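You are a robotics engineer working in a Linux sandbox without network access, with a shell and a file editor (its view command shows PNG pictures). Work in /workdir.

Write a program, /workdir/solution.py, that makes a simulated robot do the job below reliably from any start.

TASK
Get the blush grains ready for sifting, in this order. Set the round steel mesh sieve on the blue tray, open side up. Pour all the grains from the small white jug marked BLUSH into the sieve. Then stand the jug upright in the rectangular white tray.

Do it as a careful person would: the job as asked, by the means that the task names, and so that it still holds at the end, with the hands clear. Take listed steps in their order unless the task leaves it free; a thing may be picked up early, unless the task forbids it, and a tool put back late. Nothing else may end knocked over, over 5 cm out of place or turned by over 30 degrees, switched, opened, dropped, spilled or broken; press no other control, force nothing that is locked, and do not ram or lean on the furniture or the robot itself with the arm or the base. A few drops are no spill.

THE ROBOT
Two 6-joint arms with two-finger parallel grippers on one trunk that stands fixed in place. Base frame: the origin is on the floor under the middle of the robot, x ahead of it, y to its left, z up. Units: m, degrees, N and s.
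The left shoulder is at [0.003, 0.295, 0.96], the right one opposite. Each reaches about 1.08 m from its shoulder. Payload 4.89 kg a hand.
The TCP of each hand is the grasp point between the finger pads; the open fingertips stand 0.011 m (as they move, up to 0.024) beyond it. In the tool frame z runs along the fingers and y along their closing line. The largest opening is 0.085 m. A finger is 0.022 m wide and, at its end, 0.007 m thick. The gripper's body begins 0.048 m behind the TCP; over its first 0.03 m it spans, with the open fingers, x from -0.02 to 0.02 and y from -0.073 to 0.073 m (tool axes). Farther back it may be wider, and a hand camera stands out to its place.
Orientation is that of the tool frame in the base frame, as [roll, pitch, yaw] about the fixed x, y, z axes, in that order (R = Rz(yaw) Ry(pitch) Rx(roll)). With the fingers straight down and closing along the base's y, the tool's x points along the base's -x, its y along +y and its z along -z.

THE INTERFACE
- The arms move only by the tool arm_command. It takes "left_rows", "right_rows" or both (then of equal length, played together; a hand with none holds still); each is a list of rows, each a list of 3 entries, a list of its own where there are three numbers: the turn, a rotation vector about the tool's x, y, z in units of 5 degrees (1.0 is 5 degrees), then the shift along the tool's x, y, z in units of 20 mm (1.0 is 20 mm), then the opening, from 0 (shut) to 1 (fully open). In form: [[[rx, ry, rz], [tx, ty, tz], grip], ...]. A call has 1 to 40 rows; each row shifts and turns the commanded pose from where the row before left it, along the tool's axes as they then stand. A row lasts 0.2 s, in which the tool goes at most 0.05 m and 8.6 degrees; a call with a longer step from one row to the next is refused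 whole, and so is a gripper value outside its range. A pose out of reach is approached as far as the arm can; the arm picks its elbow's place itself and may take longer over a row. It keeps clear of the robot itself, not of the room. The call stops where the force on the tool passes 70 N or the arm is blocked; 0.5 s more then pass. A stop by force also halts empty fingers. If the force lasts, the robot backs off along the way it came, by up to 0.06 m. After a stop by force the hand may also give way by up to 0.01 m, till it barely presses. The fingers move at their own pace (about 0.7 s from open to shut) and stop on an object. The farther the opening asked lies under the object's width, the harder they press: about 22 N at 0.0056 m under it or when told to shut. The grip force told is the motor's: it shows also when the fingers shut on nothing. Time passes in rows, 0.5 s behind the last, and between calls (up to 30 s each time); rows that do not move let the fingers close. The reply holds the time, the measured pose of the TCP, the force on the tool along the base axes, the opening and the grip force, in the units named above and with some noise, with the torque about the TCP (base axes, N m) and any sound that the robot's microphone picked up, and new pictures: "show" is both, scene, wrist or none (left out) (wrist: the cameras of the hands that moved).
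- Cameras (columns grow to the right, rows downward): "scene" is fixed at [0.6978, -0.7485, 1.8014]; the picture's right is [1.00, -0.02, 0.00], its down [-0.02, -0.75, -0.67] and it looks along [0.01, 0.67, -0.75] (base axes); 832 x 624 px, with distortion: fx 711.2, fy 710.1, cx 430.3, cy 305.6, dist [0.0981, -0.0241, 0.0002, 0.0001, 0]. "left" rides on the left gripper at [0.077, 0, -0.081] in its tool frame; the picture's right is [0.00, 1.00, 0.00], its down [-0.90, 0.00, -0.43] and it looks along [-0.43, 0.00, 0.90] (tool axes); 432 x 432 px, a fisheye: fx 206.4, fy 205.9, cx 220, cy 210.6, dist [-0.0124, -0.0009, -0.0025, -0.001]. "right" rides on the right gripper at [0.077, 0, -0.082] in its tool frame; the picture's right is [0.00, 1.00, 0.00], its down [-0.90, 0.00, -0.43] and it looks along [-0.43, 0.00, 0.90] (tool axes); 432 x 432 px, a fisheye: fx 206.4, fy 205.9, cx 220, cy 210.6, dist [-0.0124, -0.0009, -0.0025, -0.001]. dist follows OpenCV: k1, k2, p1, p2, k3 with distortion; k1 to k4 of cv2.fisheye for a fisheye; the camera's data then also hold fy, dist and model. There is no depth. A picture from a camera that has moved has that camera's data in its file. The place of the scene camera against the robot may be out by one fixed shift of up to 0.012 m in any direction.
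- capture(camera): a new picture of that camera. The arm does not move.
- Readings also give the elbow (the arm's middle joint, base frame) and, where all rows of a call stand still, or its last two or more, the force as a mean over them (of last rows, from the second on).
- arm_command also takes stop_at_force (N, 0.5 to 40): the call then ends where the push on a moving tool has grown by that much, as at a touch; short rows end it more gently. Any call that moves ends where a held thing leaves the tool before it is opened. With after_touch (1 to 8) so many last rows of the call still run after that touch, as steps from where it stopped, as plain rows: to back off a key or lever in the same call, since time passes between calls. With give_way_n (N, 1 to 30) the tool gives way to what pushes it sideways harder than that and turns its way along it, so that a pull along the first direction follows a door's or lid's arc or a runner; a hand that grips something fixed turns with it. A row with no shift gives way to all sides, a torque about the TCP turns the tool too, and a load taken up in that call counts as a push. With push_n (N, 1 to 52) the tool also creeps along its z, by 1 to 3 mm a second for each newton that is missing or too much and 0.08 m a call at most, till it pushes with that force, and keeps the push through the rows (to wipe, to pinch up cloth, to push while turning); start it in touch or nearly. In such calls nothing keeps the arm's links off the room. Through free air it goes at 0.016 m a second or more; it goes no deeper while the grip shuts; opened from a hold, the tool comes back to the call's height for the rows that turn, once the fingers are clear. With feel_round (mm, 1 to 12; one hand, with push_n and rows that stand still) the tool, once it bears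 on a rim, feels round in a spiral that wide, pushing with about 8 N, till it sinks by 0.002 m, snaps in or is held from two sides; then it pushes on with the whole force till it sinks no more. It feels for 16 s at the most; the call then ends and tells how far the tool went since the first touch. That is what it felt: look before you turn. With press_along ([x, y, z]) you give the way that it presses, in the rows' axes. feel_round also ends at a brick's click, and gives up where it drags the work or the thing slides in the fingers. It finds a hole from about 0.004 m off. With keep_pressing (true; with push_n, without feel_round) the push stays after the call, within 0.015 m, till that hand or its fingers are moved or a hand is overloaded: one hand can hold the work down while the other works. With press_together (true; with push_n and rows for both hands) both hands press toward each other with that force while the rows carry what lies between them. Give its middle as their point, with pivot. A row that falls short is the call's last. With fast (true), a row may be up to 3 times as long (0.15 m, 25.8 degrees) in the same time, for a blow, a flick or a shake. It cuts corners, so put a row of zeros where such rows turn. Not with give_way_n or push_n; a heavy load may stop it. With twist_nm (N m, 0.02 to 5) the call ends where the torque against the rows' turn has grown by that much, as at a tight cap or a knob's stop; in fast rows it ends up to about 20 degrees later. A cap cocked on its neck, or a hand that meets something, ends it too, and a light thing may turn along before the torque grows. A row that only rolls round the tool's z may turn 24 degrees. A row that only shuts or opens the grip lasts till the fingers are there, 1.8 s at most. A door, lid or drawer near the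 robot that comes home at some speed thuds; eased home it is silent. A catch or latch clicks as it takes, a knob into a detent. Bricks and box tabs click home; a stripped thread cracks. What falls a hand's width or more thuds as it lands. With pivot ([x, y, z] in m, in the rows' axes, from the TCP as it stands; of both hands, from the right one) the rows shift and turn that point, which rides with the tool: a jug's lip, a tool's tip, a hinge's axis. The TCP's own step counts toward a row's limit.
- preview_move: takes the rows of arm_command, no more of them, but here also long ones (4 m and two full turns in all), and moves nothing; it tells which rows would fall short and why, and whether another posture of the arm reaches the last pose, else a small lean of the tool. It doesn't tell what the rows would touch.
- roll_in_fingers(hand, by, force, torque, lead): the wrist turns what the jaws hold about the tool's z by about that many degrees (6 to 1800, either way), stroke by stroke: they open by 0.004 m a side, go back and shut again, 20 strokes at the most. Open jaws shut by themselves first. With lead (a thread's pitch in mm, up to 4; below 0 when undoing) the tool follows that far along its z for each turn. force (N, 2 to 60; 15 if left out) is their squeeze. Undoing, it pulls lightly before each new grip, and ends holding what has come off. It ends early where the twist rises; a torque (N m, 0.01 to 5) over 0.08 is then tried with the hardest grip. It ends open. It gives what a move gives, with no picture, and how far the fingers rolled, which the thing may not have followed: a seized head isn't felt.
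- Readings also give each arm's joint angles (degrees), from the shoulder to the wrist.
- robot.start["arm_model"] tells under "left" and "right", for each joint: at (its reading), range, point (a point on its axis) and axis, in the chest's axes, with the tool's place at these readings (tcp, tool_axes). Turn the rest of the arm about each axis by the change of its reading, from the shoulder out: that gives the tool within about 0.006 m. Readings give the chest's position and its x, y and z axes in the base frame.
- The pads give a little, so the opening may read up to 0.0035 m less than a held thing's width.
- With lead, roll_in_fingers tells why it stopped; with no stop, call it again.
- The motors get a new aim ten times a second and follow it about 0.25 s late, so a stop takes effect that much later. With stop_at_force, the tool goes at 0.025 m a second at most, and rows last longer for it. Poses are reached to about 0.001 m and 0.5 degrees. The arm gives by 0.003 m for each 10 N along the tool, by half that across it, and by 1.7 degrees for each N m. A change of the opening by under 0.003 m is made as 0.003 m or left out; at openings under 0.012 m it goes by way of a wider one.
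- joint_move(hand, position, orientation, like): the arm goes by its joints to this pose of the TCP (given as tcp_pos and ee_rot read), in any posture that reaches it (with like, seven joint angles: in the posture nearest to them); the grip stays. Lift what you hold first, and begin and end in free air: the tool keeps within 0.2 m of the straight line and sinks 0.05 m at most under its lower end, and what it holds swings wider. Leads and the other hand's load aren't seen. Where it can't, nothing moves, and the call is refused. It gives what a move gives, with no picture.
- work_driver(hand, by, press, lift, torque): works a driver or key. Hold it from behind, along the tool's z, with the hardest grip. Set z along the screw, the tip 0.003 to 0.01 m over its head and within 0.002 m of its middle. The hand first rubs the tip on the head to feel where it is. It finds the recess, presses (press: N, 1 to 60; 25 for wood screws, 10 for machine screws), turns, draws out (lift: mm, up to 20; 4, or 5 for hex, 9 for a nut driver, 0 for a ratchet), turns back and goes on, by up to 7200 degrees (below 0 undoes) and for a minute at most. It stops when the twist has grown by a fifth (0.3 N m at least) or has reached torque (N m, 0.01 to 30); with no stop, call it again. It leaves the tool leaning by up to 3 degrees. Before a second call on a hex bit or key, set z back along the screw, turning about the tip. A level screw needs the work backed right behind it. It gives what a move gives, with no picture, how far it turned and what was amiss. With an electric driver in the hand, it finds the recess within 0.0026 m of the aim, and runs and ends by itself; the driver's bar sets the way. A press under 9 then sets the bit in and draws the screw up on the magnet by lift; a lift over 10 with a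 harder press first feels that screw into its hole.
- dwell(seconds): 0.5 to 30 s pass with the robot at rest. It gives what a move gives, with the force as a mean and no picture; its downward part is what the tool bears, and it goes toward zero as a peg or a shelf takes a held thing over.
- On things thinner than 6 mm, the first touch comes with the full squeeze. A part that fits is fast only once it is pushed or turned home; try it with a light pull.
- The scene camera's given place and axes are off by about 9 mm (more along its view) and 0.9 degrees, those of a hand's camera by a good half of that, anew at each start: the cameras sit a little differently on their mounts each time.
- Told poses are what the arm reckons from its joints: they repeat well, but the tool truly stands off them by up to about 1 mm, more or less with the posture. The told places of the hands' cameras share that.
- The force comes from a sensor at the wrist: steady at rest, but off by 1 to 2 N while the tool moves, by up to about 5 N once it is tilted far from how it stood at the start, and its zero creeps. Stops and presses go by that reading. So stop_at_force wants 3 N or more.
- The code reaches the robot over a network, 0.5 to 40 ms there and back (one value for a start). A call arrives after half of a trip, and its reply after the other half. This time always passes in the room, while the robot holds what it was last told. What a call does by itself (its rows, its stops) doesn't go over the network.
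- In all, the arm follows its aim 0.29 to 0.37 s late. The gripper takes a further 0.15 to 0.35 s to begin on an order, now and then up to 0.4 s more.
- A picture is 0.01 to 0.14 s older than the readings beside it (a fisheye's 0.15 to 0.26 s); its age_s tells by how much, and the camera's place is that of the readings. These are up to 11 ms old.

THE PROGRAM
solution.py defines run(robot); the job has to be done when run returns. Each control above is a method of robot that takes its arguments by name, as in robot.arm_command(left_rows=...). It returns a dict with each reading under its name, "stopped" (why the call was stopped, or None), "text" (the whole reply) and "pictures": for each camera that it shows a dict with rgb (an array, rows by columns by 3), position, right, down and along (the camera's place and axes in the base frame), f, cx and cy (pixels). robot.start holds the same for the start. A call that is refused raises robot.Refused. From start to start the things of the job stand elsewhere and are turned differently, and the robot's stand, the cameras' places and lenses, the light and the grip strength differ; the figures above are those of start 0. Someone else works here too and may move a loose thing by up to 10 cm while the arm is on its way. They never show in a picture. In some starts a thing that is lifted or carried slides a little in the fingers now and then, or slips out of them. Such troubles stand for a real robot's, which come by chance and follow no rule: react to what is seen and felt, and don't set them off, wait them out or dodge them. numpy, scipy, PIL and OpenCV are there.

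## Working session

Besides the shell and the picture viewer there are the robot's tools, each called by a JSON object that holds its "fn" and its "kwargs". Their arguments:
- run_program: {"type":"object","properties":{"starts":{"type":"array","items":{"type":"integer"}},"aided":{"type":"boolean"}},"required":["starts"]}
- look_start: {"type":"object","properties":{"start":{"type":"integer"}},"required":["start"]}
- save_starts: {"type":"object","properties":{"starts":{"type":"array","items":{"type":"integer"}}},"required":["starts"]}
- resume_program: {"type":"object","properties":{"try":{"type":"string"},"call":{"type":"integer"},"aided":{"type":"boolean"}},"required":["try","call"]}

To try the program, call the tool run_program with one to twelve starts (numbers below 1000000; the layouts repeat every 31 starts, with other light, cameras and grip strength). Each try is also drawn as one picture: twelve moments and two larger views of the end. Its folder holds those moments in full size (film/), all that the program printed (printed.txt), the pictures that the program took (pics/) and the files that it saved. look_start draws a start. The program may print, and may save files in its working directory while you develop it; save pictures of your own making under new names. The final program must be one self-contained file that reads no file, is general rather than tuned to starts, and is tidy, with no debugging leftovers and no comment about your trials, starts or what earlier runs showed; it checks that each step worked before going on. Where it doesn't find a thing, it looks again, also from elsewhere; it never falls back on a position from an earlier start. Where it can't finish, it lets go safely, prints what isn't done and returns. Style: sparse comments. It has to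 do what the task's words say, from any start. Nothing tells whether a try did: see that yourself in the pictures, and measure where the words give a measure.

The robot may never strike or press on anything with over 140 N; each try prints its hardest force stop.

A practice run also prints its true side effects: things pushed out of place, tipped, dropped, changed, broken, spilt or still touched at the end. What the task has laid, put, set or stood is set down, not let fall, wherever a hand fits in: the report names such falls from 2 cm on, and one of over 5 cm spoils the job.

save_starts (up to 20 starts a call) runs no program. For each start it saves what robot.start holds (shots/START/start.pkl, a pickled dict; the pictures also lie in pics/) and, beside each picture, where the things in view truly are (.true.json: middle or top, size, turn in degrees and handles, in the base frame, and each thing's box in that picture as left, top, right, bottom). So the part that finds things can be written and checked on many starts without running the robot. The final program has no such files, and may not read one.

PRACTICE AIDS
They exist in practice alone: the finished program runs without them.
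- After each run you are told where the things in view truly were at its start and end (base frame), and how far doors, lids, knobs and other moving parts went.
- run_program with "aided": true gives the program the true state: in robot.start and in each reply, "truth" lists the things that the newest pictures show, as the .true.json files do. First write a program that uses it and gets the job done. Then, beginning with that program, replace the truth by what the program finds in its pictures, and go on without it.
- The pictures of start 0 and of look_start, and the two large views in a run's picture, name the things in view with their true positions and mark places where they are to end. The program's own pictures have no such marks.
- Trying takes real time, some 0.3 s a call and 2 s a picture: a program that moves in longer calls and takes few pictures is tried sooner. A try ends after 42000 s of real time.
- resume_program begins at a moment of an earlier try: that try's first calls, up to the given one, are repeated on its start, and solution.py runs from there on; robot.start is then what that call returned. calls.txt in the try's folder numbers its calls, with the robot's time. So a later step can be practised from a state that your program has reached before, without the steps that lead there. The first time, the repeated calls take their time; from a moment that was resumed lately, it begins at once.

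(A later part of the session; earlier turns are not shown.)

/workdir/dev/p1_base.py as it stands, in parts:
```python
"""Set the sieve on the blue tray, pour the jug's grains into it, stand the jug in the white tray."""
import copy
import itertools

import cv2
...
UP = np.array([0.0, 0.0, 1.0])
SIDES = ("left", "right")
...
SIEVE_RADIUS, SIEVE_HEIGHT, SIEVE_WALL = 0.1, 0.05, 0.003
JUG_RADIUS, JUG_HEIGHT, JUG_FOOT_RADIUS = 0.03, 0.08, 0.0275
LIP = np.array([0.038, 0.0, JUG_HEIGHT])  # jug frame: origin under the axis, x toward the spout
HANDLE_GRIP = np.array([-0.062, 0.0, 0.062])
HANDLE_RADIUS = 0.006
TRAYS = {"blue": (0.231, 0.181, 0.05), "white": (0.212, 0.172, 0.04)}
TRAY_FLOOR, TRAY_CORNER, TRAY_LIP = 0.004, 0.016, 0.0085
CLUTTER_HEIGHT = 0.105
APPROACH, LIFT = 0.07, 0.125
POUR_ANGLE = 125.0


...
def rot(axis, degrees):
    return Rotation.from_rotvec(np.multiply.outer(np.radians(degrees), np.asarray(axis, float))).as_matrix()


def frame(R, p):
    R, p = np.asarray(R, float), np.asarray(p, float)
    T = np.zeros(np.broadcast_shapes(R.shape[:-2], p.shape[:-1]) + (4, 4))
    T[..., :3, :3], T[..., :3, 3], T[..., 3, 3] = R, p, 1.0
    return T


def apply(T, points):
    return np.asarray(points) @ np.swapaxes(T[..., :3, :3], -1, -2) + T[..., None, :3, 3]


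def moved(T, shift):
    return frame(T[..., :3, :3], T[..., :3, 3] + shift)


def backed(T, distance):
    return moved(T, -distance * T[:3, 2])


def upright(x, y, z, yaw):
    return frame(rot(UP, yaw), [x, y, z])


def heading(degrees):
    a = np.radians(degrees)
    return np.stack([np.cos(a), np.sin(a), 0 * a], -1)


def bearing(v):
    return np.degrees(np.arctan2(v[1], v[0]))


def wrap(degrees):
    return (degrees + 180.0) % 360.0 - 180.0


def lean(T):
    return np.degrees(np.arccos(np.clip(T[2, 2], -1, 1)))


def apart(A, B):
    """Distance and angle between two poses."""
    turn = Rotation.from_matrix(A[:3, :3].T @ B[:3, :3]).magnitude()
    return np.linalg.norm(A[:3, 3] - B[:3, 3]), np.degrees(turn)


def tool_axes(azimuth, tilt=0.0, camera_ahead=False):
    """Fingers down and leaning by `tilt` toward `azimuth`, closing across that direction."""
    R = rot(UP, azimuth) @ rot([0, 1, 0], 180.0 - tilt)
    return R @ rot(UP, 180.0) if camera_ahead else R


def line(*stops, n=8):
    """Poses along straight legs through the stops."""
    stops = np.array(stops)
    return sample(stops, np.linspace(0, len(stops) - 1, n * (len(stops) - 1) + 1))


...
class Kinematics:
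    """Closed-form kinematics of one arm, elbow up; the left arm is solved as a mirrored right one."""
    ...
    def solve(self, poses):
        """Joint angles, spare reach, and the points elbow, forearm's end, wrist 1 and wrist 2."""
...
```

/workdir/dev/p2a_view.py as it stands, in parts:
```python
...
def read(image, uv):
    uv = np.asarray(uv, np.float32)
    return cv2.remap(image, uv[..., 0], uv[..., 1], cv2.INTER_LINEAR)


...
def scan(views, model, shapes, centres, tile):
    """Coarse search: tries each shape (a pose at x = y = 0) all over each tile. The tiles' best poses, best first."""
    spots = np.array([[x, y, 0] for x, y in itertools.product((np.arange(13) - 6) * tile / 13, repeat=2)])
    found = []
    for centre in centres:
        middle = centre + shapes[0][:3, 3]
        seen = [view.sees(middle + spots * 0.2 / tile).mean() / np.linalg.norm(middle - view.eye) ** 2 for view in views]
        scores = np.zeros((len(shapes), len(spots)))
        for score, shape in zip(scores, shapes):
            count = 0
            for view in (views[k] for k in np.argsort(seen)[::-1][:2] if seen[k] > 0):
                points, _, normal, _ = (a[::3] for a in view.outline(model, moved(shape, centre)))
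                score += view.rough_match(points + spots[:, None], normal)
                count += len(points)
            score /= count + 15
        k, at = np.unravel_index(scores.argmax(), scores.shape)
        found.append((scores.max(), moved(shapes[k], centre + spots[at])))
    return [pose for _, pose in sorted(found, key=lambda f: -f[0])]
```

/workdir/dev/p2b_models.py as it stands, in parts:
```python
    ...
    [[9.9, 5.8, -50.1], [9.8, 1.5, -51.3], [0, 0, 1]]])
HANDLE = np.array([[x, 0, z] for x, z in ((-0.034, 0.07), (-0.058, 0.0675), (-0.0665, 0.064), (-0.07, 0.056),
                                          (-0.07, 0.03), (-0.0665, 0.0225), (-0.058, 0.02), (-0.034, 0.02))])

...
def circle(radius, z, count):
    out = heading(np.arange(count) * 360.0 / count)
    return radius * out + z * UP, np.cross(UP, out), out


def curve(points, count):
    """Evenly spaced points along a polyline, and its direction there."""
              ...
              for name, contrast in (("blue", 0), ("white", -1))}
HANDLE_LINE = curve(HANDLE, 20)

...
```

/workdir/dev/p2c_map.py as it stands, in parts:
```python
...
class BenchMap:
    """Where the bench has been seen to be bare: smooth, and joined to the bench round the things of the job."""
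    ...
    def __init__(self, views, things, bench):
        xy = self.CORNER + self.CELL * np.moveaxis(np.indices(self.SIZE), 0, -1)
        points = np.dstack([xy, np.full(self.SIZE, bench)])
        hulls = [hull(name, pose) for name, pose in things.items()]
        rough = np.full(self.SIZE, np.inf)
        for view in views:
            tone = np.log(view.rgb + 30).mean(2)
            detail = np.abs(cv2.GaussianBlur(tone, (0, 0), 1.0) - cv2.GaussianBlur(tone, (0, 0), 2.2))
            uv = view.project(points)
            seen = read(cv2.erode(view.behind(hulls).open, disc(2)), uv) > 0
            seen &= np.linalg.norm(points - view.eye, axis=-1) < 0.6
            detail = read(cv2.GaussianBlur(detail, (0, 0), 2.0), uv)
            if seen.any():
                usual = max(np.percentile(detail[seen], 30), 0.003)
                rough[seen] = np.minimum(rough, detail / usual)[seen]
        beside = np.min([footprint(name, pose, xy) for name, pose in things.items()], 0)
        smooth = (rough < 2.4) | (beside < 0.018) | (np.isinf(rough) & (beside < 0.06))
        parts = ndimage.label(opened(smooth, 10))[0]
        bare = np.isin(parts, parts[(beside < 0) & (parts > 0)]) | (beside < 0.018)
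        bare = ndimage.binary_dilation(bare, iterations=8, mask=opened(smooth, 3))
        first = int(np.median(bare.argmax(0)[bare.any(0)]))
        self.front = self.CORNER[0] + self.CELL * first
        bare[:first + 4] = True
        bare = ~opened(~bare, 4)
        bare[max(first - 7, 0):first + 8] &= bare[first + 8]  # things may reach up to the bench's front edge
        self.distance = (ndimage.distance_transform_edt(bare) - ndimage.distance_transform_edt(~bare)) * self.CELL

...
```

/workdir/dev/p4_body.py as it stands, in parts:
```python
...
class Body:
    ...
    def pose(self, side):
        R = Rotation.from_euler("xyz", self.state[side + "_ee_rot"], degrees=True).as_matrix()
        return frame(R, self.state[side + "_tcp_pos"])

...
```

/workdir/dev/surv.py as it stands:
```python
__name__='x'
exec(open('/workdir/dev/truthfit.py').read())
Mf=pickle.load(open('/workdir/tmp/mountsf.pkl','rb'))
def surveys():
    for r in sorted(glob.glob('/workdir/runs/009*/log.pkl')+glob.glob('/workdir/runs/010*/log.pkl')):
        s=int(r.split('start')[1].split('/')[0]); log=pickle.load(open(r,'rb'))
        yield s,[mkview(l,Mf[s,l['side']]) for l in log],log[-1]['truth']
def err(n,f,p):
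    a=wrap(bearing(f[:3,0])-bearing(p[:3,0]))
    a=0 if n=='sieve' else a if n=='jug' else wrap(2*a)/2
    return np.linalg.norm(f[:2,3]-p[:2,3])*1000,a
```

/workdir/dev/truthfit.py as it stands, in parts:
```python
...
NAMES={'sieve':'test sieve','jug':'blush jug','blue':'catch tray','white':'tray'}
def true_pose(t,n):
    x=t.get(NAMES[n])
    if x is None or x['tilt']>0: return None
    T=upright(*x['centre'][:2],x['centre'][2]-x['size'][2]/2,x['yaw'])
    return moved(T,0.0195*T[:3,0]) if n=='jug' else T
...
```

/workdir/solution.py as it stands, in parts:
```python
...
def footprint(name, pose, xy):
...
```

```bash
cd /workdir && mkdir -p old && cp dev/p*.py old/ && cat > dev/p3_plan.py <<'EOF'


# ---------------------------------------------------------------- free space

def ring_of_balls(radius, z, count, size):
    return np.c_[radius * heading(np.arange(count) * 360.0 / count) + z * UP, np.full(count, size)]


BALLS = {"jug": np.vstack([ring_of_balls(0.024, z, 8, 0.007) for z in (0.007, 0.04, 0.073)]
                          + [[[0.034, 0, 0.076, 0.005], [-0.069, 0, 0.021, 0.008], [-0.05, 0, 0.021, 0.008]]]),
         "sieve": np.vstack([ring_of_balls(0.092, 0.008, 24, 0.008), ring_of_balls(0.05, 0.008, 8, 0.008)])}


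def hand_balls(opening):
    half = opening / 2
    finger = np.array([[0, half + 0.003, 0.019 - 0.3 * half, 0.011], [0, half + 0.005, -0.012, 0.013],
                       [0, 0.6 * half + 0.028, -0.035, 0.019], [0, 0.2 * half + 0.045, -0.062, 0.021]])
    body = [[0, 0, -0.07, 0.028], [0, 0, -0.11, 0.044], [0, 0, -0.15, 0.043], [0, 0, -0.195, 0.044],
            [0, 0, -0.24, 0.05], [0, 0, -0.265, 0.046], [-0.047, 0.008, -0.092, 0.021], [-0.047, -0.008, -0.092, 0.021],
            [-0.047, 0, -0.115, 0.024], [0.085, 0, -0.093, 0.024], [0.055, 0, -0.115, 0.015]]
    return np.vstack([finger, finger * [1, -1, 1, 1], body])


def carried(name, hold):
    """A held thing as balls in the tool frame."""
    return np.c_[apply(np.linalg.inv(hold), BALLS[name][:, :3]), BALLS[name][:, 3]]


def outline_distance(xy, half, corner):
    """Signed distance from a rounded rectangle; with half == corner it is a circle."""
    d = np.abs(xy) - (np.asarray(half) - corner)
    return np.linalg.norm(np.maximum(d, 0), axis=-1) + np.minimum(d.max(-1), 0) - corner


def slab_distance(beside, z, height):
    above = np.maximum(z - height, -z)
    return np.hypot(np.maximum(beside, 0), np.maximum(above, 0)) + np.minimum(np.maximum(beside, above), 0)


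def gap_to(name, pose, points):
    local = (points - pose[:3, 3]) @ pose[:3, :3]
    xy, z = local[..., :2], local[..., 2]
    if name == "jug":
        d = np.minimum(outline_distance(xy, JUG_RADIUS, JUG_RADIUS), outline_distance(xy - JUG_MIDDLE[:2], (0.0575, 0.007), 0.007))
        return slab_distance(d, z, JUG_HEIGHT)
    if name == "sieve":
        d = outline_distance(xy, SIEVE_RADIUS, SIEVE_RADIUS)
        return np.minimum(slab_distance(np.abs(d), z, SIEVE_HEIGHT), slab_distance(d, z, 0.005))
    d = outline_distance(xy, np.array(TRAYS[name][:2]) / 2, TRAY_CORNER)
    return np.minimum(slab_distance(np.abs(d + 0.009) - 0.009, z, TRAYS[name][2]), slab_distance(d, z, TRAY_FLOOR))


class Room:
    """The bench, the things of the job, and whatever part of the bench has not been seen to be bare."""

    def __init__(self, bench, things, bench_map):
        self.bench, self.things, self.map = bench, things, bench_map

    def aside(self, points):
        """Distance from all that stands on the bench or behind it."""
        x, y, z = np.moveaxis(points, -1, 0)
        clutter = self.map.clutter(points[..., :2]) if self.map else np.full(z.shape, -1.0)
        gaps = [gap_to(name, pose, points) for name, pose in self.things.items()]
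        gaps.append(slab_distance(clutter, z - self.bench, CLUTTER_HEIGHT))
        # a wall, a shelf overhead, and tall apparatus at both ends
        gaps += [1.19 - x, np.maximum(0.9 - x, self.bench + 0.5 - z), np.maximum(0.8 - x, 0.58 - np.abs(y))]
        return np.min(gaps, 0)

    def gap(self, points):
        return np.minimum(points[..., 2] - self.bench, self.aside(points))

    def spots(self, near, radius):
        """Bare places on the bench: near and roomy ones first."""
        steps = np.arange(-15, 16) * 0.025
        grid = np.array([[near[0] + a, near[1] + b, self.bench] for a in steps for b in steps])
        spare = np.minimum(self.aside(grid + 0.03 * UP), grid[:, 0] - self.map.front) - radius
        cost = np.linalg.norm(grid - near, axis=1) - 3 * np.minimum(spare, 0.04)
        return grid[spare > 0][np.argsort(cost[spare > 0])]


# ---------------------------------------------------------------- planning

def retreat(grasp):
    return line(grasp, backed(grasp, APPROACH), n=4)


def handle_hold(tilt, skew=0.0):
    """The pinch on the jug's handle that puts the camera over the mouth."""
    return frame(tool_axes(skew, tilt, True), HANDLE_GRIP)


def body_holds(jug):
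    """Holds across the jug: from above if it stands, leaning over the mouth if it lies."""
    if lean(jug) < 45:
        ways = itertools.product((0, 15), (0, 180, 25, -25, 155, -155), (True, False))
    else:
        ways = itertools.product((50, 60, 40, 70, 80), [bearing(-jug[2, :3])], (True, False))
    return [frame(tool_axes(azimuth, tilt, ahead), 0.048 * UP - 0.007 * np.sin(np.radians(tilt)) * heading(azimuth))
            for tilt, azimuth, ahead in ways]


class Planner:
    """Finds grasps and free paths for one arm. A hold is the tool's pose in the held thing's frame."""

    def __init__(self, kinematics):
        self.kin = kinematics

    def inward(self, point):
        return heading(bearing((self.kin.shoulder - point).T))

    def gaps(self, path, room, opening, load=None, slack=0.0):
        """At each pose, the gap between the room and the arm with its load; -1 if the path is out of reach.
        The first pose may lie beyond the limits by `slack` (degrees, mm), as a measured one can."""
        q, spare, points = self.kin.solve(path)
        excess = np.c_[self.kin.limits[:, 0] - q, q - self.kin.limits[:, 1], 3 - 1000 * spare].max(1)
        if excess.max() > np.clip(excess[0] + 0.01, 0, slack) or np.abs(np.diff(q, axis=0)).max(initial=0) > 40:
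            return np.full(len(path), -1.0)
        elbow, end, w1, w2 = np.moveaxis(points, 1, 0)
        links = [elbow + (end - elbow) * s for s in (0.2, 0.4, 0.55, 0.7, 0.85, 1.0)]
        links += [end + (w1 - end) * s for s in (-0.15, 0.35, 0.7, 1.0)] + [w1 + (w2 - w1) * s for s in (-0.2, 0.5)]
        balls = hand_balls(opening) if load is None else np.vstack([hand_balls(opening), load])
        gaps = [room.gap(np.stack(links, 1)) - 0.05, room.gap(apply(path, balls[:, :3])) - balls[:, 3]]
        if load is not None:
            gaps.append(apply(path, load[:, :3].mean(0))[..., 0] - room.map.front + 0.02)  # keep it over the bench
        return np.hstack(gaps).min(1)

    def roomy(self, path, room, opening, load=None):
        """Whether a path keeps the margin from the room or, near its ends, as much as these do."""
        gaps = self.gaps(path, room, opening, load, slack=2.5)
        run = np.append(0, np.cumsum(np.linalg.norm(np.diff(path[:, :3, 3], axis=0), axis=1)))
        wanted = np.minimum(gaps[0] + run / 10, gaps[-1] + (run[-1] - run) / 10) - 0.005
        return gaps.min() > (-0.03 if load is None else 0.002) and (gaps > np.minimum(wanted, MARGIN)).all()

    def can_take(self, grasp, tool, room):
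        return self.gaps(retreat(tool), room, grasp.opening).min() > grasp.margin

    def can_lift(self, grasp, tool, room):
        path = line(tool, moved(tool, grasp.lift * UP))
        return self.can_take(grasp, tool, room) and self.gaps(path, room, grasp.widest).min() > 0

    def travel(self, A, B, room, opening):
        """A free path for the empty hand."""
        ready = frame(tool_axes(0), self.kin.shoulder + [0.45, 0, 0.22])
        raised = [moved(T, max(room.bench + 0.2 - T[2, 3], 0.03) * UP) for T in (A, B)]
        for stops in ([A, B], [A, raised[0], B], [A, raised[1], B], [A, *raised, B], [A, ready, B],
                      [A, backed(A, 0.08), ready, B], [A, ready, backed(B, 0.08), B], [A, raised[0], ready, B],
                      [A, raised[0], ready, raised[1], B], [A, backed(A, 0.08), ready, backed(B, 0.08), B]):
            q, spare, _ = self.kin.solve(np.array(stops))
            if spare.min() > 0:
                path = self.kin.poses(np.vstack([q[:1]] + [np.linspace(a, b, 25)[1:] for a, b in zip(q, q[1:])]))
                if self.roomy(path, room, opening):
                    return path
        return None

    def swing(self, A, B, room, opening, load, pivot, window):
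        """A free path between tool poses that turns the load about the vertical, and tilts it within the window."""
        s = np.linspace(0, 1, 41)
        w = np.interp(s, window, (0, 1))
        short = wrap(bearing(B[:3, 1]) - bearing(A[:3, 1]))
        rest = Rotation.from_matrix(A[:3, :3].T @ rot(UP, -short) @ B[:3, :3]).as_rotvec()
        a, b = apply(A, pivot)[0], apply(B, pivot)[0]
        straight = a + np.c_[s, s, w] * (b - a)
        bulge = self.inward(straight) * np.sin(np.pi * s)[:, None]
        for turn in (short, short - np.copysign(360, short)):
            R = rot(UP, s * turn) @ A[:3, :3] @ Rotation.from_rotvec(w[:, None] * rest).as_matrix()
            for bow in (0.0, 0.05, 0.1, 0.17, 0.25):
                path = frame(R, straight + bow * bulge - R @ pivot)
                if self.roomy(path, room, opening, load):
                    return path
        return None

    def route(self, grasp, start, hold, room, stands):
        """A path on which a lifted thing comes to hover over one of the stands, and that stand; or None."""
        load = carried(grasp.thing, hold)

        def raised(tool, height):
            lowest = (apply(tool, load[:, :3])[:, 2] - load[:, 3]).min()
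            return moved(tool, max(room.bench + height - lowest, 0) * UP)

        lifts = {height: line(start, raised(start, height)) for height in (0.04, 0.08, 0.125, 0.145)}
        lifts = {height: up for height, up in lifts.items() if self.gaps(up, room, grasp.widest, slack=2.5).min() > 0}
        for stand in (stand for stand in stands if self.can_take(grasp, stand @ hold, room)):
            over = moved(stand @ hold, HOVER * UP)
            for (height, up), short in itertools.product(lifts.items(), (0.0, 0.03, 0.06)):
                down = line(moved(raised(over, height), short * self.inward(over[:3, 3])), over)
                if self.gaps(down, room, grasp.widest, load).min() < 0.004:
                    continue
                for window in ((0.0, 0.5), (0.3, 1.0)):
                    path = self.swing(up[-1], down[0], room, grasp.widest, load, load[:, :3].mean(0), window)
                    if path is not None:
                        return np.vstack([up, path, down]), stand
        return None

    def first_hold(self, grasp, pose, holds, room, stands):
        """The first of the holds with which a thing can be taken and brought to one of the stands."""
        for hold in holds:
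            lifted = moved(pose @ hold, grasp.lift * UP)
            if self.can_lift(grasp, pose @ hold, room) and self.route(grasp, lifted, hold, room, stands):
                return hold
        return None

    def wall_holds(self, sieve, goal):
        """Pinches of the sieve's wall, the easiest first."""
        toward, found = bearing(self.inward(sieve[:3, 3]) @ sieve[:3, :3]), []
        for around, tilt, ahead in itertools.product(range(-180, 180, 15), (0, 15, -15), (False, True)):
            spot = (SIEVE_RADIUS - SIEVE_WALL / 2) * heading(toward + around) + (SIEVE_HEIGHT - 0.011) * UP
            hold = frame(tool_axes(toward + around + 90, tilt, ahead), spot)
            q, spare, _ = self.kin.solve(np.array([sieve, goal]) @ hold)
            effort = abs(around) / 90 + abs(tilt) / 10 + np.abs(q[:, 5]).max() / 200 + max(0.06 - spare.min(), 0) * 30
            found.append((effort, hold))
        return by_cost(found)

    def tips(self, hold, room, facing, firsts, last):
        """Yields (angles, tool path) for tipping the jug with its lip low over the sieve, the gentlest first."""
        sieve, load = room.things["sieve"][:3, 3], carried("jug", hold)
        ways = itertools.product(facing + np.arange(-180, 180, 10), firsts, (0.0, 0.02, 0.04), (0.015, 0.03))
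        for azimuth, first, short, rise in sorted(ways, key=lambda w: abs(w[0] - facing) / 60 + w[1] / 15 + w[2] / 0.016 + w[3] / 0.008):
            angles = np.append(np.arange(first, last, 5.0), last)
            R = rot(UP, azimuth) @ rot([0, 1, 0], angles)
            spot = sieve + short * self.inward(sieve) - 0.012 * heading(azimuth) + (SIEVE_HEIGHT + rise) * UP
            sag = (JUG_HEIGHT + 0.008) * np.maximum(np.cos(np.radians(angles)), 0.0)
            path = frame(R, spot + sag[:, None] * UP - R @ LIP) @ hold
            if self.gaps(path, room, HANDLE.widest, load).min() > 0.009:
                yield angles, path

    def pour(self, start, hold, room, firsts=FIRST_TIPS, last=POUR_ANGLES[0]):
        """(path to the sieve, tipping angles, tipping path), or None."""
        unhold = np.linalg.inv(hold)
        facing = bearing((start @ unhold)[:3, 1]) - 90
        for angles, tip in itertools.islice(self.tips(hold, room, facing, firsts, last), 60):
            path = self.swing(start, tip[0], room, HANDLE.widest, carried("jug", hold), apply(unhold, LIP)[0], (0.5, 1.0))
            if path is not None:
                return path, angles, tip
        return None

    def tray_stands(self, hold, room):
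        """Poses of the jug in the white tray that the arm can reach, the roomiest first."""
        tray, load, found = room.things["white"][:3, 3], carried("jug", hold), []
        inward = self.inward(tray)
        for turn, short in itertools.product(range(-60, 61, 5), (0.0, 0.01, 0.02, 0.03, 0.04)):
            jug = upright(*(tray + TRAY_FLOOR * UP + short * inward), bearing(-inward) + turn) @ frame(np.eye(3), -JUG_MIDDLE)
            down = line(moved(jug, 0.05 * UP), moved(jug, 0.016 * UP), n=2) @ hold
            gap = min(self.gaps(down, room, HANDLE.widest, load).min(), self.gaps(retreat(jug @ hold), room, HANDLE.opening).min())
            if gap > HANDLE.margin:
                spare = self.kin.solve(down)[1].min()
                found.append((short / 8 + abs(turn) * 1e-5 - min(gap, 0.015) - min(spare, 0.02) / 2, jug))
        return by_cost(found)[:12]

    def handle_tilts(self, room, full):
        """Tilts of the hand on the handle with which the job can go on; first those with which it can be ended."""
        tilts = (40, 35, 45, 30, 50)
        ending = [tilt for tilt in tilts if self.tray_stands(handle_hold(tilt), room)]
        if not full:
            return ending
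        return [tilt for tilt in ending + [tilt for tilt in tilts if tilt not in ending]
                if any(self.tips(handle_hold(tilt), room, 0, FIRST_TIPS[-1:], POUR_ANGLES[0]))]

    def handle_grip(self, jug, tilts, room):
        """A hold on the standing jug's handle, or None."""
        holds = (handle_hold(tilt, skew) for tilt in tilts for skew in (0, 8, -8, 14, -14))
        return next((hold for hold in holds if self.can_lift(HANDLE, jug @ hold, room)), None)

    def bench_stands(self, near, tilts, room):
        """Poses of the jug on the bench in which this arm gets at the handle."""
        stands = []
        for spot in room.spots(near, 0.06)[:120:2]:
            poses = (upright(*spot, bearing(-self.inward(spot)) + turn) for turn in (0, 25, -25, 50, -50))
            stands += [pose for pose in poses if any(self.can_lift(HANDLE, pose @ handle_hold(tilt, skew), room)
                                                     for tilt in tilts[:1] for skew in (0,))]
            if len(stands) > 14:
                break
        return stands
EOF
python3 - <<'EOF'
import re
p='/workdir/dev/p1_base.py'; s=open(p).read()
s=s.replace('''import copy
import itertools
''','''import collections
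import copy
import itertools
''')
s=s.replace('''HANDLE_GRIP = np.array([-0.062, 0.0, 0.062])
''','''JUG_MIDDLE = np.array([-0.0195, 0.0, 0.0])  # halfway between the spout's tip and the handle's back
HANDLE_GRIP = np.array([-0.062, 0.0, 0.062])
''')
s=s.replace('''APPROACH, LIFT = 0.07, 0.125
POUR_ANGLE = 125.0
''','''
FULL_OPENING, EMPTY_OPENING = 0.085, 0.0012
APPROACH, HOVER, MARGIN = 0.07, 0.025, 0.015
FIRST_TIPS, POUR_ANGLES = (10, 30, 45, 60, 75), (125, 135, 145)

Grasp = collections.namedtuple("Grasp", "thing opening narrowest widest margin lift")
WALL = Grasp("sieve", 0.036, EMPTY_OPENING, 0.009, 0.006, 0.08)
HANDLE = Grasp("jug", 0.034, 0.008, 0.016, 0.004, 0.125)
BODY = Grasp("jug", FULL_OPENING, 0.048, 0.066, 0.002, 0.04)
''')
s=s.replace('''def tool_axes(''','''def by_cost(options):
    return [option for _, option in sorted(options, key=lambda pair: pair[0])]


def tool_axes(''')
open(p,'w').write(s)
p='/workdir/dev/p2b_models.py'; s=open(p).read()
s=s.replace('''HANDLE = np.array([[x, 0, z] for x, z in ((-0.034, 0.07), (-0.058, 0.0675), (-0.0665, 0.064), (-0.07, 0.056),
                                          (-0.07, 0.03), (-0.0665, 0.0225), (-0.058, 0.02), (-0.034, 0.02))])''','''HANDLE_BENDS = [[x, 0, z] for x, z in ((-0.034, 0.07), (-0.058, 0.0675), (-0.0665, 0.064), (-0.07, 0.056),
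                                       (-0.07, 0.03), (-0.0665, 0.0225), (-0.058, 0.02), (-0.034, 0.02))]''').replace('curve(HANDLE, 20)','curve(HANDLE_BENDS, 20)')
open(p,'w').write(s)
p='/workdir/dev/p2c_map.py'; s=open(p).read()
s=s.replace('footprint(name, pose, xy) for name, pose in things.items()','gap_to(name, pose, points) for name, pose in things.items()').replace('parts[(beside < 0) &','parts[(beside < 0.002) &')
open(p,'w').write(s)
p='/workdir/dev/p2a_view.py'; s=open(p).read()
s=s.replace('''found.append((scores.max(), moved(shapes[k], centre + spots[at])))
    return [pose for _, pose in sorted(found, key=lambda f: -f[0])]''','''found.append((-scores.max(), moved(shapes[k], centre + spots[at])))
    return by_cost(found)''')
open(p,'w').write(s)
EOF
cat > dev/test_plan.py <<'EOF'
exec(open('/workdir/dev/surv.py').read())
def things_of(t): return {n:true_pose(t,n) for n in NAMES}
class Fake:
    def __init__(s,t,front): s.t,s.front=t,front
    def clutter(s,xy):
        d=outline_distance(xy-[0.965,0.5],(0.15,0.1),0.01)
        if 'beaker' in s.t: d=np.minimum(d,np.linalg.norm(xy-s.t['beaker']['centre'][:2],axis=-1)-0.045)
        return d
maps=pickle.load(open('/workdir/tmp/maps.pkl','rb'))
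def map_of(s,t):
    if s in maps:
        m=BenchMap.__new__(BenchMap); m.distance,m.front,_=maps[s]; return m
    return Fake(t,0.519)
def without(th,n): return {k:v for k,v in th.items() if k!=n}
def seats(th): return [upright(*(th['blue'][:3,3]+0.05*UP),bearing(th['sieve'][:3,0])+a) for a in (0,30,-30,60,-60)]
if len(sys.argv)>1:
  for s in eval(sys.argv[1]):
    d,t=load(s); th=things_of(t); t0=time.time(); m=map_of(s,t)
    P={a:Planner(Kinematics(d,a)) for a in SIDES}
    room=Room(0.88,without(th,'sieve'),m); st=seats(th)
    h=P['right'].first_hold(WALL,th['sieve'],P['right'].wall_holds(th['sieve'],st[0]),room,st)
    msg=f"{s} sieve {h is not None} {time.time()-t0:.1f}s"; t0=time.time()
    th['sieve']=st[0]; room=Room(0.88,without(th,'jug'),m); L=P['left']
    tilts=L.handle_tilts(room,True); msg+=f" tilts {tilts} {time.time()-t0:.1f}s"; t0=time.time()
    h=L.handle_grip(th['jug'],tilts,room)
    if h is None and tilts:
        st=L.bench_stands(th['jug'][:3,3],tilts,room); b=L.first_hold(BODY,th['jug'],body_holds(th['jug']),room,st)
        msg+=f" RELOCATE {len(st)} {b is not None}"
        if b is not None:
            path,stand=L.route(BODY,moved(th['jug']@b,BODY.lift*UP),b,room,st); msg+=f" by {np.round(apart(stand,th['jug']),2)}"; th['jug']=stand
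            h=L.handle_grip(th['jug'],tilts,room)
    if h is not None:
        tilt=np.degrees(np.arccos(-h[2,2])); hold=handle_hold(tilt); G=moved(th['jug']@h,HANDLE.lift*UP)
        r=L.pour(G,hold,room); msg+=f" tilt {tilt:.0f}"
        if r is None: msg+=' NOPOUR'
        else:
            path,ang,tip=r; J=tip[-1]@np.linalg.inv(hold); lip=apply(J,LIP)[0]-th['sieve'][:3,3]
            msg+=f" first {ang[0]} az {wrap(bearing(J[:3,1])-90):.0f} lip {lip.round(3)}"
            k=np.searchsorted(ang,60); st=L.tray_stands(hold,room)
            r=L.route(HANDLE,tip[k],hold,room,st); r2=L.route(HANDLE,G,hold,room,st)
            msg+=f" stands {len(st)} route {r is not None} {r2 is not None}"
    print(msg,f'{time.time()-t0:.1f}s',flush=True)
EOF
(python3 dev/test_plan.py "range(0,16)" > tmp/o1.txt 2>&1 & python3 dev/test_plan.py "range(16,31)" > tmp/o2.txt 2>&1; wait); cat tmp/o1.txt tmp/o2.txt
```

```text
0 sieve True 0.0s tilts [40, 35, 45, 30, 50] 0.7s tilt 40 first 60.0 az -150 lip [0.01  0.006 0.065] stands 12 route True True 0.7s
1 sieve True 0.0s tilts [40, 35, 45, 30, 50] 0.7s tilt 40 first 10.0 az 60 lip [-0.039  0.012  0.065] stands 12 route True True 0.2s
2 sieve True 0.0s tilts [40, 35, 45, 30, 50] 0.7s RELOCATE 17 True by [  0.   162.51] tilt 40 first 10.0 az 61 lip [-0.023  0.     0.065] stands 12 route True True 0.3s
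3 sieve True 0.0s tilts [40, 35, 45, 30, 50] 0.5s tilt 40 first 45.0 az 51 lip [-0.008 -0.009  0.065] stands 12 route True False 0.7s
4 sieve True 0.0s tilts [40, 35, 45, 30, 50] 0.8s tilt 40 first 10.0 az -165 lip [0.012 0.003 0.065] stands 12 route True True 0.2s
5 sieve True 0.0s tilts [40, 35, 45, 30, 50] 0.8s RELOCATE 16 True by [5.000e-02 7.233e+01] tilt 40 first 45.0 az -164 lip [0.012 0.003 0.065] stands 12 route True True 0.3s
6 sieve True 0.0s tilts [40, 35, 45, 30, 50] 0.9s RELOCATE 15 True by [  0.13 123.99] tilt 40 first 60.0 az -155 lip [0.011 0.005 0.065] stands 12 route True True 0.4s
7 sieve True 0.0s tilts [40, 35, 45, 30, 50] 0.7s RELOCATE 16 True by [  0.   104.43] tilt 40 first 10.0 az -103 lip [0.003 0.012 0.065] stands 12 route True True 0.2s
8 sieve True 0.0s tilts [40, 35, 45, 30, 50] 0.8s tilt 40 first 10.0 az -113 lip [0.005 0.011 0.065] stands 12 route True True 0.2s
9 sieve True 0.0s tilts [40, 35, 45, 30, 50] 0.7s tilt 40 first 45.0 az 59 lip [-0.006 -0.01   0.065] stands 12 route True True 0.2s
10 sieve True 0.0s tilts [40, 35, 45, 30, 50] 0.8s tilt 40 first 30.0 az -154 lip [0.011 0.005 0.065] stands 12 route True True 0.2s
11 sieve True 0.0s tilts [40, 35, 45, 30, 50] 0.7s tilt 40 first 10.0 az 62 lip [-0.006 -0.011  0.065] stands 12 route True True 0.2s
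12 sieve True 0.0s tilts [40, 35, 45, 30, 50] 0.7s tilt 40 first 75.0 az 110 lip [ 0.004 -0.011  0.065] stands 12 route True True 0.2s
13 sieve True 0.0s tilts [40, 35, 45, 30, 50] 0.8s tilt 40 first 10.0 az -104 lip [0.003 0.012 0.065] stands 12 route True True 0.2s
14 sieve True 0.0s tilts [40, 35, 45, 30, 50] 0.8s tilt 40 first 10.0 az 56 lip [-0.007 -0.01   0.065] stands 12 route True True 0.2s
15 sieve True 0.0s tilts [40, 35, 45, 30, 50] 0.7s tilt 40 first 75.0 az 107 lip [ 0.004 -0.011  0.065] stands 12 route True True 0.3s
16 sieve True 0.0s tilts [40, 35, 45, 30, 50] 0.7s tilt 40 first 10.0 az 60 lip [-0.006 -0.01   0.065] stands 12 route True True 0.5s
17 sieve True 0.0s tilts [40, 35, 45, 30, 50] 0.8s tilt 40 first 10.0 az 65 lip [-0.021  0.002  0.065] stands 12 route True True 0.7s
18 sieve True 0.0s tilts [40, 35, 45, 30, 50] 0.8s tilt 40 first 30.0 az 168 lip [ 0.012 -0.002  0.065] stands 12 route True True 0.2s
19 sieve True 0.0s tilts [40, 35, 45, 30, 50] 0.9s tilt 40 first 75.0 az -171 lip [0.012 0.002 0.065] stands 12 route True True 0.3s
20 sieve True 0.0s tilts [40, 35, 45, 30, 50] 0.8s tilt 40 first 10.0 az 61 lip [-0.039  0.011  0.065] stands 12 route True True 0.2s
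21 sieve True 0.0s tilts [40, 35, 45, 30, 50] 0.8s tilt 40 first 75.0 az 158 lip [ 0.011 -0.004  0.065] stands 12 route True True 0.7s
22 sieve True 0.0s tilts [40, 35, 45, 30, 50] 0.9s tilt 40 first 45.0 az 169 lip [ 0.012 -0.002  0.065] stands 12 route True True 0.2s
23 sieve True 0.0s tilts [40, 35, 45, 30, 50] 0.8s tilt 40 first 45.0 az -175 lip [0.012 0.001 0.065] stands 12 route True True 0.2s
24 sieve True 0.0s tilts [40, 35, 45, 30, 50] 0.8s tilt 40 first 10.0 az 65 lip [-0.021  0.001  0.065] stands 12 route True True 0.2s
25 sieve True 0.0s tilts [40, 35, 45, 30, 50] 0.8s tilt 40 first 10.0 az 66 lip [-0.005 -0.011  0.065] stands 12 route True True 0.3s
26 sieve True 0.0s tilts [40, 35, 45, 30, 50] 0.9s tilt 40 first 10.0 az 62 lip [-0.041  0.009  0.065] stands 12 route True True 0.3s
27 sieve True 0.0s tilts [40, 35, 45, 30, 50] 0.8s tilt 40 first 10.0 az 62 lip [-0.006 -0.011  0.065] stands 12 route True True 0.2s
28 sieve True 0.0s tilts [40, 35, 45, 30, 50] 0.7s tilt 40 first 60.0 az 142 lip [ 0.009 -0.007  0.065] stands 12 route True True 0.3s
29 sieve True 0.0s tilts [40, 35, 30] 0.9s tilt 40 first 75.0 az 132 lip [-0.028  0.009  0.065] stands 12 route True True 0.4s
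30 sieve True 0.0s tilts [40, 35, 45, 30, 50] 0.7s tilt 40 first 60.0 az 131 lip [ 0.008 -0.009  0.065] stands 12 route True True 0.3s
```

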